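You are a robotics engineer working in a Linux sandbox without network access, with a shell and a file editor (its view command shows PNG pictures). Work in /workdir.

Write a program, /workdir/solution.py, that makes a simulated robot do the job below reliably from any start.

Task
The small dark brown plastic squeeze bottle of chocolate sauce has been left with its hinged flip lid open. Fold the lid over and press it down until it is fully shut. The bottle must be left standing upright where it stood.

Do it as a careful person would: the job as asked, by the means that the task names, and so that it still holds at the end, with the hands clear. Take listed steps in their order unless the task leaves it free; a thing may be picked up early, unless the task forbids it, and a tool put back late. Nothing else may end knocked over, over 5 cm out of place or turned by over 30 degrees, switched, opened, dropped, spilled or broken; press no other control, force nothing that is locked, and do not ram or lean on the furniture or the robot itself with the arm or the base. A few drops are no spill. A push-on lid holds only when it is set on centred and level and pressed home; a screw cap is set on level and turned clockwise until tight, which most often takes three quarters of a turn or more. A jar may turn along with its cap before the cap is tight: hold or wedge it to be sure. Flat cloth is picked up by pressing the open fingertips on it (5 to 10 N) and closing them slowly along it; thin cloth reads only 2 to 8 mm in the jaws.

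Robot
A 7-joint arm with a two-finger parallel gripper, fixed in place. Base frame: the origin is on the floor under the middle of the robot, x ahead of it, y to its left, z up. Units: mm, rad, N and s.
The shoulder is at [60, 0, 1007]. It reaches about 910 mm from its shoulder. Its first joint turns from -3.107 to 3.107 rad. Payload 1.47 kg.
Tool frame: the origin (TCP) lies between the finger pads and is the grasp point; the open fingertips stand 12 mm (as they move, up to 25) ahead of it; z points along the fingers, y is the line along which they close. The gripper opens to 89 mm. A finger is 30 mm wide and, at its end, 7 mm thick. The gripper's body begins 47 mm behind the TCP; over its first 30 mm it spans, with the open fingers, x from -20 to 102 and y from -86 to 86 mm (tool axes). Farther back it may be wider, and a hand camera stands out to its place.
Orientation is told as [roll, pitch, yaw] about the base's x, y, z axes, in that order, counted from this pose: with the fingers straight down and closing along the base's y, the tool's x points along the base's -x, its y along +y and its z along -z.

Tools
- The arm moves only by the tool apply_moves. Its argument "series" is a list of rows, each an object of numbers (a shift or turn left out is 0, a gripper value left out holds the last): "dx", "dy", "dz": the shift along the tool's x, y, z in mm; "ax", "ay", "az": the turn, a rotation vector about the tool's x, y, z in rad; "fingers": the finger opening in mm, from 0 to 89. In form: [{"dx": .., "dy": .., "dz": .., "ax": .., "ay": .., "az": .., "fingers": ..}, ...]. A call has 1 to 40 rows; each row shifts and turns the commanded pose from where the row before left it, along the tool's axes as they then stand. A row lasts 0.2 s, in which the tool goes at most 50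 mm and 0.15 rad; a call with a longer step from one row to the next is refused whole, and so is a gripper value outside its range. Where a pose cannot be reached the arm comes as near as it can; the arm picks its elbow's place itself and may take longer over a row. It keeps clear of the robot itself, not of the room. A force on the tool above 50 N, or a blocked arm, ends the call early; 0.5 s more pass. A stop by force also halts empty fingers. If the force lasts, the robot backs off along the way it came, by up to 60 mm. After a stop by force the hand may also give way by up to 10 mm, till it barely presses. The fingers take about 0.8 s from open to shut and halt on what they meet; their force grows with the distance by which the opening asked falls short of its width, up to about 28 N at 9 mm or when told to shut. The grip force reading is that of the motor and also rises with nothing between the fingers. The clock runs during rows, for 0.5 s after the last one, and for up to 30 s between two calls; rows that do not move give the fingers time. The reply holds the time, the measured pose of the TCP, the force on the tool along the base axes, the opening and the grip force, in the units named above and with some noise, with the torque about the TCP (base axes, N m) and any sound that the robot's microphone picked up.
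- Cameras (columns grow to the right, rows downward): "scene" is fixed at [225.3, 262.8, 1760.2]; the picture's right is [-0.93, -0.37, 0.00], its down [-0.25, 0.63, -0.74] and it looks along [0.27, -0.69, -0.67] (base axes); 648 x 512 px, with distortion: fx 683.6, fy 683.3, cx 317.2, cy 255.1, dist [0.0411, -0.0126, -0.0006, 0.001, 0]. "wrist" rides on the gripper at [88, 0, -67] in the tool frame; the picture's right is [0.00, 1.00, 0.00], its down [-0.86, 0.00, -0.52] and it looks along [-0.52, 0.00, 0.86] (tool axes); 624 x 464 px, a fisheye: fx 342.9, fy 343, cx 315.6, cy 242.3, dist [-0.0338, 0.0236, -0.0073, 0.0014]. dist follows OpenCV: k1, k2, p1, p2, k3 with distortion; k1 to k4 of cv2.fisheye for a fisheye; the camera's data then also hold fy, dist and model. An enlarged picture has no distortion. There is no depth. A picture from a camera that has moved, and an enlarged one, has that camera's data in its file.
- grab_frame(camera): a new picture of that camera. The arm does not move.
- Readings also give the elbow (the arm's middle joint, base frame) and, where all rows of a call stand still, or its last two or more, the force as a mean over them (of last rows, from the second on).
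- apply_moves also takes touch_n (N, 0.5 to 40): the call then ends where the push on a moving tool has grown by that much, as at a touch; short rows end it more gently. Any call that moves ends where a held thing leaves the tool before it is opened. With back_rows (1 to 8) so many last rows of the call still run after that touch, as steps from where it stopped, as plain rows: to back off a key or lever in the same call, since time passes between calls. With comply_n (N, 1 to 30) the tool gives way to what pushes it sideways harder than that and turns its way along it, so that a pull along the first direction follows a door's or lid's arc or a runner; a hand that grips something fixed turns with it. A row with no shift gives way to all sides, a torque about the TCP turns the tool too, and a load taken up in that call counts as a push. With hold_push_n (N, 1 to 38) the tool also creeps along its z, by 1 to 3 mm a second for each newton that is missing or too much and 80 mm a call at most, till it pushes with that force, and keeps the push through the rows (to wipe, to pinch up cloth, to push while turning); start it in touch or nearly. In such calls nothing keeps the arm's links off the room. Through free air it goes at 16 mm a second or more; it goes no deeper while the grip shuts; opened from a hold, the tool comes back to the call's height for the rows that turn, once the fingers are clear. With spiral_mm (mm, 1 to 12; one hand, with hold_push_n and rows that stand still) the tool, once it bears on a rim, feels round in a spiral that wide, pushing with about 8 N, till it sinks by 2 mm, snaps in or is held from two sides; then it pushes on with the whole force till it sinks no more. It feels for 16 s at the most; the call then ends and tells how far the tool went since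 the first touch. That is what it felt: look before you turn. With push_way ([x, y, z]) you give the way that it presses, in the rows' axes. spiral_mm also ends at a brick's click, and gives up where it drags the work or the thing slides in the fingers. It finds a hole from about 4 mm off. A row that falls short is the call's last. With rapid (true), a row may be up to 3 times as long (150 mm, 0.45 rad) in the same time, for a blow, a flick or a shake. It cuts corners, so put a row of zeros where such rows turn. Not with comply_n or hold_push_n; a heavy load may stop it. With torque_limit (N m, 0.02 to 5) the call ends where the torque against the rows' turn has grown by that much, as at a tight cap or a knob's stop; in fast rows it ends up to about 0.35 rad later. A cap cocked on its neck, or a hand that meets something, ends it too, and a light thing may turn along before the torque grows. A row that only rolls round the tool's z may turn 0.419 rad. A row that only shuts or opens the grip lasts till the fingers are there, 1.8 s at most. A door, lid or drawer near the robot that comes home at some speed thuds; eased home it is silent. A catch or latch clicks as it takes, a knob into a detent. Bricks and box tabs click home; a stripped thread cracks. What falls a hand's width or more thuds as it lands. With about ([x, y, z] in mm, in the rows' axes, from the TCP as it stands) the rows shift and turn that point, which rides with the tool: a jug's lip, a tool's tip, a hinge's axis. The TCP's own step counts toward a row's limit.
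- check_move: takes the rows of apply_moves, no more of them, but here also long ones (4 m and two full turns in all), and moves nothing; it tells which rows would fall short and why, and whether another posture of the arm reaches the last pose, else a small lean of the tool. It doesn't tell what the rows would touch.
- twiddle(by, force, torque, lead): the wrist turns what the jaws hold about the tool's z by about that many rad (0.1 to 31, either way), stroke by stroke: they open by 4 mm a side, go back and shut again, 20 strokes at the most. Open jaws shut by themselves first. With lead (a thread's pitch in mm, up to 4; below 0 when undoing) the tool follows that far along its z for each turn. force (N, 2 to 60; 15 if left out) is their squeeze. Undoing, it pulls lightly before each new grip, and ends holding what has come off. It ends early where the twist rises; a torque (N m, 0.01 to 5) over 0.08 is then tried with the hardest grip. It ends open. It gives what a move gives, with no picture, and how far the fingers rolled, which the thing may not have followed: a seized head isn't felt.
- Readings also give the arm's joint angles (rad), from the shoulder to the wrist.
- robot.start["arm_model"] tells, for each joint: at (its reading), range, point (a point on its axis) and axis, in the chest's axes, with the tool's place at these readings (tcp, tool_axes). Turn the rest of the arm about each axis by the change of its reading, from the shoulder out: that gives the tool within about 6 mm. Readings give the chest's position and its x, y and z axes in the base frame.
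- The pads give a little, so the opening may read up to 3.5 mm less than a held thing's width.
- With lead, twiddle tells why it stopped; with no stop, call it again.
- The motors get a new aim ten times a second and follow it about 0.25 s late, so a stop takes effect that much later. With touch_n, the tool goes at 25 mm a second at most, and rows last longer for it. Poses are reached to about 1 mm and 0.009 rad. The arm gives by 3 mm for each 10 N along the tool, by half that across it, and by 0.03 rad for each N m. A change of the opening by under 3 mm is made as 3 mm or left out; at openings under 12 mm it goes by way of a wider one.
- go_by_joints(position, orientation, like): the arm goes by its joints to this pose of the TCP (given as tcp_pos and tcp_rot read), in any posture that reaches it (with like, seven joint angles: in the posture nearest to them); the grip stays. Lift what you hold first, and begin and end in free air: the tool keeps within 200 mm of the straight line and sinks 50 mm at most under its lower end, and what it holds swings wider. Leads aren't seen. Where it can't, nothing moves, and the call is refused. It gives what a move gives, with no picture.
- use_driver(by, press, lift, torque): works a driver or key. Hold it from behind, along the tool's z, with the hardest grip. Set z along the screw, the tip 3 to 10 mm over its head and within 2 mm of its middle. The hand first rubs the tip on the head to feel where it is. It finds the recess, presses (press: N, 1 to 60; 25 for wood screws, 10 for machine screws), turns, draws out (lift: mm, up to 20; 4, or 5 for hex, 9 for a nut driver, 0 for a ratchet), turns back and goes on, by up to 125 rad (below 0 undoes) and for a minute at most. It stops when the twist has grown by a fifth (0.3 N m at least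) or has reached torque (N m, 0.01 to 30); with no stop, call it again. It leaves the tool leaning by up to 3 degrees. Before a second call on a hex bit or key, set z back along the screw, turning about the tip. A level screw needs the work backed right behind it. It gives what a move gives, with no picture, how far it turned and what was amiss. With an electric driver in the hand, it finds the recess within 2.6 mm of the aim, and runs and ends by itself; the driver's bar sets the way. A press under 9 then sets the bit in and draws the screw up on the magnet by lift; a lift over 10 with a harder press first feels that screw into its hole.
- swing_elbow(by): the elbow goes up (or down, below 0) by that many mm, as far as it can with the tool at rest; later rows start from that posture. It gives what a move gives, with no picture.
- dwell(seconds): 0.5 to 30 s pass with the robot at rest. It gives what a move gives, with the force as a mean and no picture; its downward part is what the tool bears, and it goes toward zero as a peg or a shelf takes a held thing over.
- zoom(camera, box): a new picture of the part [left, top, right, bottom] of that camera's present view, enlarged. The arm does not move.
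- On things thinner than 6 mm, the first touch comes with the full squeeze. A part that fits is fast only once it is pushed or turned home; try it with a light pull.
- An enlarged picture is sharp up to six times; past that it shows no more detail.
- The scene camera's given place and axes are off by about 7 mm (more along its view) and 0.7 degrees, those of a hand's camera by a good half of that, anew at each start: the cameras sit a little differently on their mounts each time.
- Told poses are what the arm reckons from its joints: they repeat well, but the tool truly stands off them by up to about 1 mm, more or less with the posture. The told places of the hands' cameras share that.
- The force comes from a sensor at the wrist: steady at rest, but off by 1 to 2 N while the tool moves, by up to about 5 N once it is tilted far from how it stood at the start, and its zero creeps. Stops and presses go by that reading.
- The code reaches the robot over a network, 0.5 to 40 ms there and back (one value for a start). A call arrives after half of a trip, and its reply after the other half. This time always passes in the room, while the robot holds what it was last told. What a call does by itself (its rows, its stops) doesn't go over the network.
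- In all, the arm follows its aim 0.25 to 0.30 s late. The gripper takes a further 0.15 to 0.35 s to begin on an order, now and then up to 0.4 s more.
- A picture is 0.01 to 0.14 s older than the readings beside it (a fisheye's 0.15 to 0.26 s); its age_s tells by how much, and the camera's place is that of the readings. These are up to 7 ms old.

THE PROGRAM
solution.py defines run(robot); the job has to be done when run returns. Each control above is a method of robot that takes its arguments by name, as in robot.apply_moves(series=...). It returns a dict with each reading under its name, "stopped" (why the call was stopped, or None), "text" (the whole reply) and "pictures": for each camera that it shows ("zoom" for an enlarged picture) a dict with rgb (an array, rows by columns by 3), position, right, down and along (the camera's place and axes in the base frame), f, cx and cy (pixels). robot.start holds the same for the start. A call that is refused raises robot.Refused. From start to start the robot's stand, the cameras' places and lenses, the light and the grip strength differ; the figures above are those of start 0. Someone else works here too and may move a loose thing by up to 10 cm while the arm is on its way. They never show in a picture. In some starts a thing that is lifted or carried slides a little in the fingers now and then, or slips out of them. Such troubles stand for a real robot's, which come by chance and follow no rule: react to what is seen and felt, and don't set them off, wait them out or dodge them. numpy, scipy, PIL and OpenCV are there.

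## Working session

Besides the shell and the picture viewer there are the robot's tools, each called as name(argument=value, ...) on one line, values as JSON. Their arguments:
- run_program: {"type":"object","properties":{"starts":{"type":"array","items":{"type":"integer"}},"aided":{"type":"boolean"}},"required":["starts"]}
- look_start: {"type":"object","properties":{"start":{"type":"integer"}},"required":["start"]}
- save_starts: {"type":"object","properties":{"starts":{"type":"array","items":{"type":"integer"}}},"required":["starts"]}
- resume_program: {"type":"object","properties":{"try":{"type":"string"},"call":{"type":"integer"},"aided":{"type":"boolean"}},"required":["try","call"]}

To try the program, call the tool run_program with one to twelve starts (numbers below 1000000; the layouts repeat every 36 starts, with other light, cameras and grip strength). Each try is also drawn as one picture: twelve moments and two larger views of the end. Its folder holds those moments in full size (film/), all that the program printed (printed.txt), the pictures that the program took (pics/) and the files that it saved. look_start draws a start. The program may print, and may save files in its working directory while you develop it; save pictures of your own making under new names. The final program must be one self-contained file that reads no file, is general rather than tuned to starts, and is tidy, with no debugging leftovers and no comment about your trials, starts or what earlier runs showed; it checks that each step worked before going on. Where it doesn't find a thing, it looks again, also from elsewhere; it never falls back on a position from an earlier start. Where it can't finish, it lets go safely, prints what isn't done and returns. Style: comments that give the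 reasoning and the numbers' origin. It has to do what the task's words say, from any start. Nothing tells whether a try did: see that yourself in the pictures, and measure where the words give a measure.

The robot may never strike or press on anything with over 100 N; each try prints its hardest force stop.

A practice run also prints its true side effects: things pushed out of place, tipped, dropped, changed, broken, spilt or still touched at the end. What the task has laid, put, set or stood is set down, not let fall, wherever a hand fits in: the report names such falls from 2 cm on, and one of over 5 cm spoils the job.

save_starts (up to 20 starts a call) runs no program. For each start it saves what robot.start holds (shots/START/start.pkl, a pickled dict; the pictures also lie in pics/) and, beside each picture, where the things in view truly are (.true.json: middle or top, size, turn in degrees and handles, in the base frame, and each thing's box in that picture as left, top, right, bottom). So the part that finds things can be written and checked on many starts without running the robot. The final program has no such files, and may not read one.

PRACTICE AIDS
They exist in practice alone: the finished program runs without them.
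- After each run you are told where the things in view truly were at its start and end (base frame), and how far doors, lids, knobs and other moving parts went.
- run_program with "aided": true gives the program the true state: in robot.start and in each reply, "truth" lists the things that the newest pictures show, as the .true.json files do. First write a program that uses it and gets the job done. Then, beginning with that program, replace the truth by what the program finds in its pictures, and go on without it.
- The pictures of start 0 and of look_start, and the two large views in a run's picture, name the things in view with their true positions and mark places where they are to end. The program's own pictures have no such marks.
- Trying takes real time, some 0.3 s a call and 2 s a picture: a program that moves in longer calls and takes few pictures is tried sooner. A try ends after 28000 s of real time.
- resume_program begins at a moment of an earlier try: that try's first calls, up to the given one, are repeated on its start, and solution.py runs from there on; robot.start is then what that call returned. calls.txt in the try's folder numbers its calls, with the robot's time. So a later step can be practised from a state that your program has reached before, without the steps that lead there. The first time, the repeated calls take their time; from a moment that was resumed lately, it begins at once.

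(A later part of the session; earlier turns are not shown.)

run_program(starts=[1203,2417,5531,7789,10342,23456,48871,77013,131075,350199,612344,987653])

```text
start 1203: the program ran to its end; ended at 70 s after 37 calls; force stops 0; side effects: none; picture: runs/019_start1203/film.png
truly, at the start (base frame, mm): chocolate sauce bottle flip lid middle [670.0, -169.0, 1083.0], turned to 120.0 degrees (shut 0.0, open 150.0)
truly, at the end (base frame, mm): chocolate sauce bottle flip lid middle [670.0, -201.0, 1071.0], turned to -0.0 degrees (shut 0.0, open 150.0); chocolate sauce bottle middle [670.0, -200.0, 983.0], turned 0.0 degrees; sponge middle [800.0, -400.0, 916.0]
truly, parts that move: chocolate sauce bottle flip lid turns from 0 (shut) to 150 (open) degrees: 120 at the start, -0 to 120 on the way, -0 at the end
Done: the lid is shut and the bottle stands upright.

start 2417: the program ran to its end; ended at 65 s after 31 calls; force stops 0; side effects: none; picture: runs/019_start2417/film.png
truly, at the start (base frame, mm): chocolate sauce bottle flip lid middle [670.0, -168.0, 1083.0], turned to 120.0 degrees (shut 0.0, open 150.0); chocolate sauce bottle middle [670.0, -200.0, 983.0], turned 0.0 degrees
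truly, at the end (base frame, mm): chocolate sauce bottle flip lid middle [670.0, -200.0, 1071.0], turned to -0.0 degrees (shut 0.0, open 150.0); chocolate sauce bottle middle [670.0, -200.0, 983.0], turned 0.0 degrees; sponge middle [800.0, -400.0, 916.0]
truly, parts that move: chocolate sauce bottle flip lid turns from 0 (shut) to 150 (open) degrees: 120 at the start, -0 to 120 on the way, -0 at the end
Done: the lid is shut and the bottle stands upright.

start 5531: the program ran to its end; ended at 63 s after 33 calls; force stops 0; side effects: none; picture: runs/019_start5531/film.png
truly, at the start (base frame, mm): chocolate sauce bottle flip lid middle [620.0, -169.0, 1083.0], turned to 120.0 degrees (shut 0.0, open 150.0); chocolate sauce bottle middle [620.0, -200.0, 983.0], turned 0.0 degrees
truly, at the end (base frame, mm): chocolate sauce bottle flip lid middle [620.0, -201.0, 1071.0], turned to -0.0 degrees (shut 0.0, open 150.0); chocolate sauce bottle middle [620.0, -200.0, 983.0], turned 0.0 degrees; sponge middle [750.0, -400.0, 916.0]
truly, parts that move: chocolate sauce bottle flip lid turns from 0 (shut) to 150 (open) degrees: 120 at the start, -0 to 120 on the way, -0 at the end
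Done: the lid is shut and the bottle stands upright.

start 7789: the program ran to its end; ended at 65 s after 32 calls; force stops 0; side effects: none; picture: runs/019_start7789/film.png
truly, at the start (base frame, mm): chocolate sauce bottle flip lid middle [620.0, -219.0, 1083.0], turned to 120.0 degrees (shut 0.0, open 150.0)
truly, at the end (base frame, mm): chocolate sauce bottle flip lid middle [620.0, -251.0, 1071.0], turned to -0.0 degrees (shut 0.0, open 150.0); chocolate sauce bottle middle [620.0, -250.0, 983.0], turned 0.0 degrees; sponge middle [750.0, -450.0, 916.0]
truly, parts that move: chocolate sauce bottle flip lid turns from 0 (shut) to 150 (open) degrees: 120 at the start, -0 to 120 on the way, -0 at the end
Done: the lid is shut and the bottle stands upright.

start 10342: the program ran to its end; ended at 65 s after 32 calls; force stops 0; side effects: none; picture: runs/019_start10342/film.png
truly, at the start (base frame, mm): chocolate sauce bottle flip lid middle [670.0, -169.0, 1083.0], turned to 120.0 degrees (shut 0.0, open 150.0)
truly, at the end (base frame, mm): chocolate sauce bottle flip lid middle [670.0, -201.0, 1071.0], turned to -0.0 degrees (shut 0.0, open 150.0); chocolate sauce bottle middle [670.0, -200.0, 983.0], turned 0.0 degrees; sponge middle [800.0, -400.0, 916.0]
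truly, parts that move: chocolate sauce bottle flip lid turns from 0 (shut) to 150 (open) degrees: 120 at the start, -0 to 120 on the way, -0 at the end
Done: the lid is shut and the bottle stands upright.

start 23456: the program ran to its end; ended at 65 s after 33 calls; force stops 0; side effects: none; picture: runs/019_start23456/film.png
truly, at the start (base frame, mm): chocolate sauce bottle flip lid middle [670.0, -219.0, 1083.0], turned to 120.0 degrees (shut 0.0, open 150.0)
truly, at the end (base frame, mm): chocolate sauce bottle flip lid middle [670.0, -251.0, 1071.0], turned to -0.0 degrees (shut 0.0, open 150.0); chocolate sauce bottle middle [670.0, -250.0, 983.0], turned 0.0 degrees; sponge middle [800.0, -450.0, 916.0]
truly, parts that move: chocolate sauce bottle flip lid turns from 0 (shut) to 150 (open) degrees: 120 at the start, -0 to 120 on the way, -0 at the end
Done: the lid is shut and the bottle stands upright.

start 48871: the program ran to its end; ended at 58 s after 30 calls; force stops 0; side effects: none; picture: runs/019_start48871/film.png
truly, at the start (base frame, mm): chocolate sauce bottle flip lid middle [620.0, -169.0, 1083.0], turned to 120.0 degrees (shut 0.0, open 150.0)
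truly, at the end (base frame, mm): chocolate sauce bottle flip lid middle [620.0, -201.0, 1071.0], turned to 0.0 degrees (shut 0.0, open 150.0); chocolate sauce bottle middle [620.0, -200.0, 983.0], turned 0.0 degrees; sponge middle [750.0, -400.0, 916.0]
truly, parts that move: chocolate sauce bottle flip lid turns from 0 (shut) to 150 (open) degrees: 120 at the start, 0 to 120 on the way, 0 at the end
Done: the lid is shut and the bottle stands upright.

start 77013: the program ran to its end; ended at 68 s after 35 calls; force stops 0; side effects: none; picture: runs/019_start77013/film.png
truly, at the start (base frame, mm): chocolate sauce bottle flip lid middle [620.0, -169.0, 1083.0], turned to 120.0 degrees (shut 0.0, open 150.0); chocolate sauce bottle middle [620.0, -200.0, 983.0], turned 0.0 degrees
truly, at the end (base frame, mm): chocolate sauce bottle flip lid middle [620.0, -201.0, 1071.0], turned to -0.0 degrees (shut 0.0, open 150.0); chocolate sauce bottle middle [620.0, -200.0, 983.0], turned 0.0 degrees; sponge middle [750.0, -400.0, 916.0]
truly, parts that move: chocolate sauce bottle flip lid turns from 0 (shut) to 150 (open) degrees: 120 at the start, -0 to 120 on the way, -0 at the end
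Done: the lid is shut and the bottle stands upright.

start 131075: the program ran to its end; ended at 73 s after 38 calls; force stops 0; side effects: none; picture: runs/019_start131075/film.png
truly, at the start (base frame, mm): chocolate sauce bottle flip lid middle [620.0, -169.0, 1083.0], turned to 120.0 degrees (shut 0.0, open 150.0)
truly, at the end (base frame, mm): chocolate sauce bottle flip lid middle [620.0, -201.0, 1071.0], turned to -0.0 degrees (shut 0.0, open 150.0); chocolate sauce bottle middle [620.0, -200.0, 983.0], turned 0.0 degrees; sponge middle [750.0, -400.0, 916.0]
truly, parts that move: chocolate sauce bottle flip lid turns from 0 (shut) to 150 (open) degrees: 120 at the start, -0 to 120 on the way, -0 at the end
Done: the lid is shut and the bottle stands upright.

start 350199: the program ran to its end; ended at 62 s after 31 calls; force stops 0; side effects: none; picture: runs/019_start350199/film.png
truly, at the start (base frame, mm): chocolate sauce bottle flip lid middle [620.0, -119.0, 1083.0], turned to 120.0 degrees (shut 0.0, open 150.0); chocolate sauce bottle middle [620.0, -150.0, 983.0], turned 0.0 degrees
truly, at the end (base frame, mm): chocolate sauce bottle flip lid middle [620.0, -151.0, 1071.0], turned to -0.0 degrees (shut 0.0, open 150.0); chocolate sauce bottle middle [620.0, -150.0, 983.0], turned 0.0 degrees; sponge middle [750.0, -350.0, 916.0]
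truly, parts that move: chocolate sauce bottle flip lid turns from 0 (shut) to 150 (open) degrees: 120 at the start, -0 to 120 on the way, -0 at the end
Done: the lid is shut and the bottle stands upright.

start 612344: the program ran to its end; ended at 63 s after 32 calls; force stops 0; side effects: none; picture: runs/019_start612344/film.png
truly, at the start (base frame, mm): chocolate sauce bottle flip lid middle [670.0, -219.0, 1083.0], turned to 120.0 degrees (shut 0.0, open 150.0)
truly, at the end (base frame, mm): chocolate sauce bottle flip lid middle [670.0, -251.0, 1071.0], turned to -0.0 degrees (shut 0.0, open 150.0); chocolate sauce bottle middle [670.0, -250.0, 983.0], turned 0.0 degrees; sponge middle [800.0, -450.0, 916.0]
truly, parts that move: chocolate sauce bottle flip lid turns from 0 (shut) to 150 (open) degrees: 120 at the start, -0 to 120 on the way, -0 at the end
Done: the lid is shut and the bottle stands upright.

start 987653: the program ran to its end; ended at 65 s after 34 calls; force stops 0; side effects: none; picture: runs/019_start987653/film.png
truly, at the start (base frame, mm): chocolate sauce bottle flip lid middle [620.0, -169.0, 1083.0], turned to 120.0 degrees (shut 0.0, open 150.0); chocolate sauce bottle middle [620.0, -200.0, 983.0], turned 0.0 degrees
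truly, at the end (base frame, mm): chocolate sauce bottle flip lid middle [620.0, -201.0, 1071.0], turned to -0.0 degrees (shut 0.0, open 150.0); chocolate sauce bottle middle [620.0, -200.0, 983.0], turned 0.0 degrees; sponge middle [750.0, -400.0, 916.0]
truly, parts that move: chocolate sauce bottle flip lid turns from 0 (shut) to 150 (open) degrees: 120 at the start, -0 to 120 on the way, -0 at the end
Done: the lid is shut and the bottle stands upright.
```

```bash
cd /workdir && python - <<'E'
import glob,cv2,numpy as np
tiles=[]
for d in sorted(glob.glob('runs/018_*'))+sorted(glob.glob('runs/019_*')):
    z=sorted(glob.glob(d+'/pics/*zoom*.png'))
    im=cv2.imread(z[-1]); h,w=im.shape[:2]
    im=im[h//5:h*4//5, w//5:w*4//5]
    im=cv2.resize(im,(240,240),interpolation=cv2.INTER_AREA)
    cv2.putText(im,d.split('start')[1],(4,18),0,0.6,(255,255,255),2)
    tiles.append(im)
print(len(tiles))
cv2.imwrite('/tmp/final_sheet.png',np.vstack([np.hstack(tiles[i:i+6]) for i in range(0,24,6)]))
E
grep -l Setback runs/018_*/printed.txt runs/019_*/printed.txt; cmp src/final.py solution.py && echo same
```

```text
24
same
```

View /tmp/final_sheet.png

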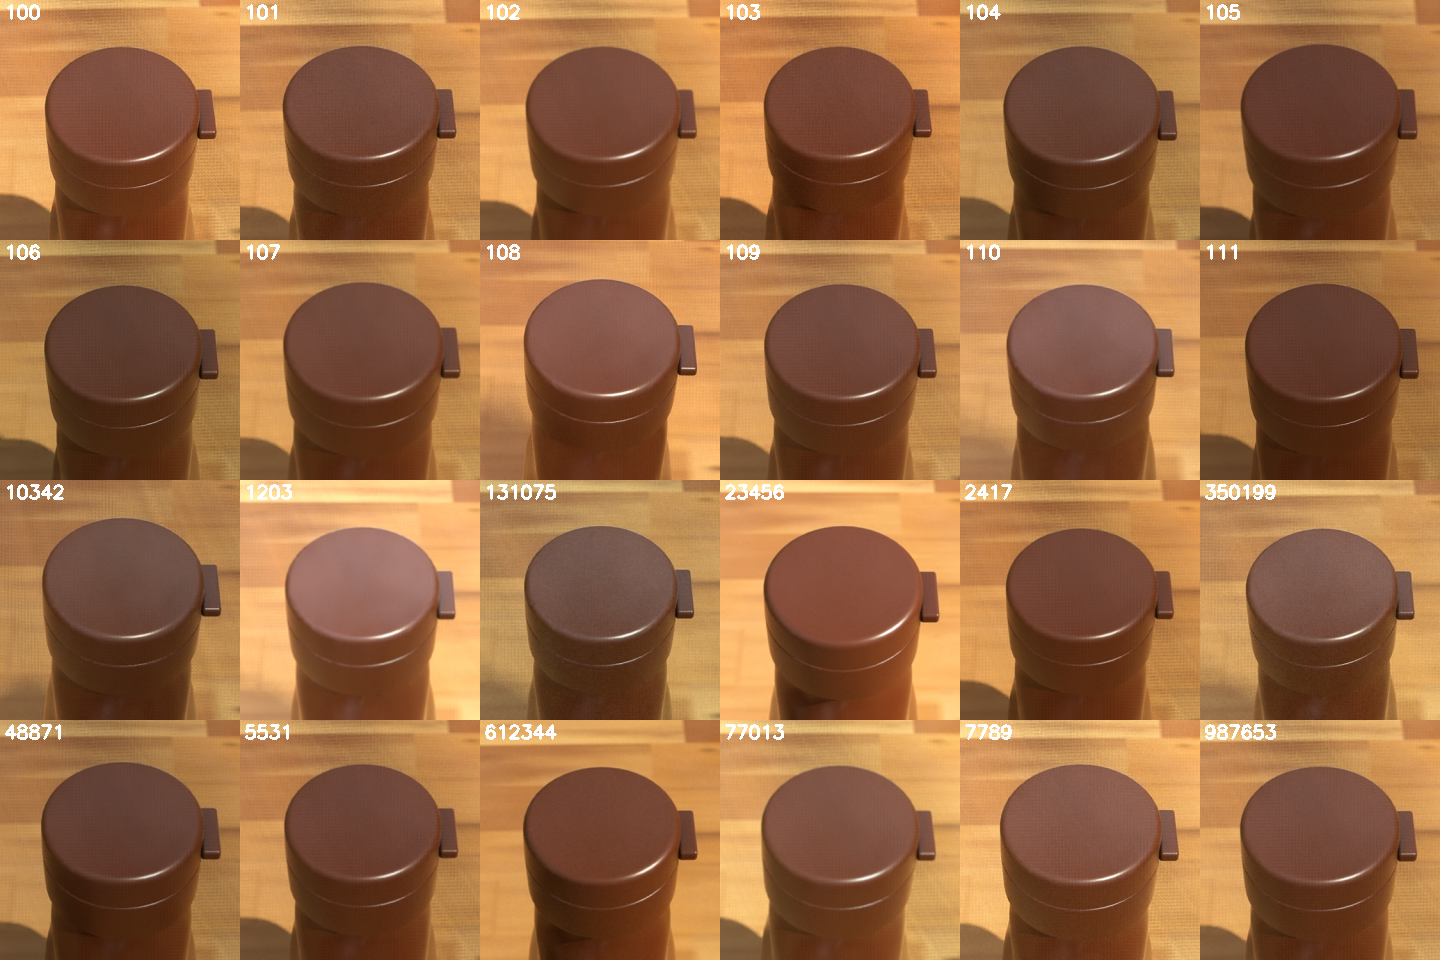

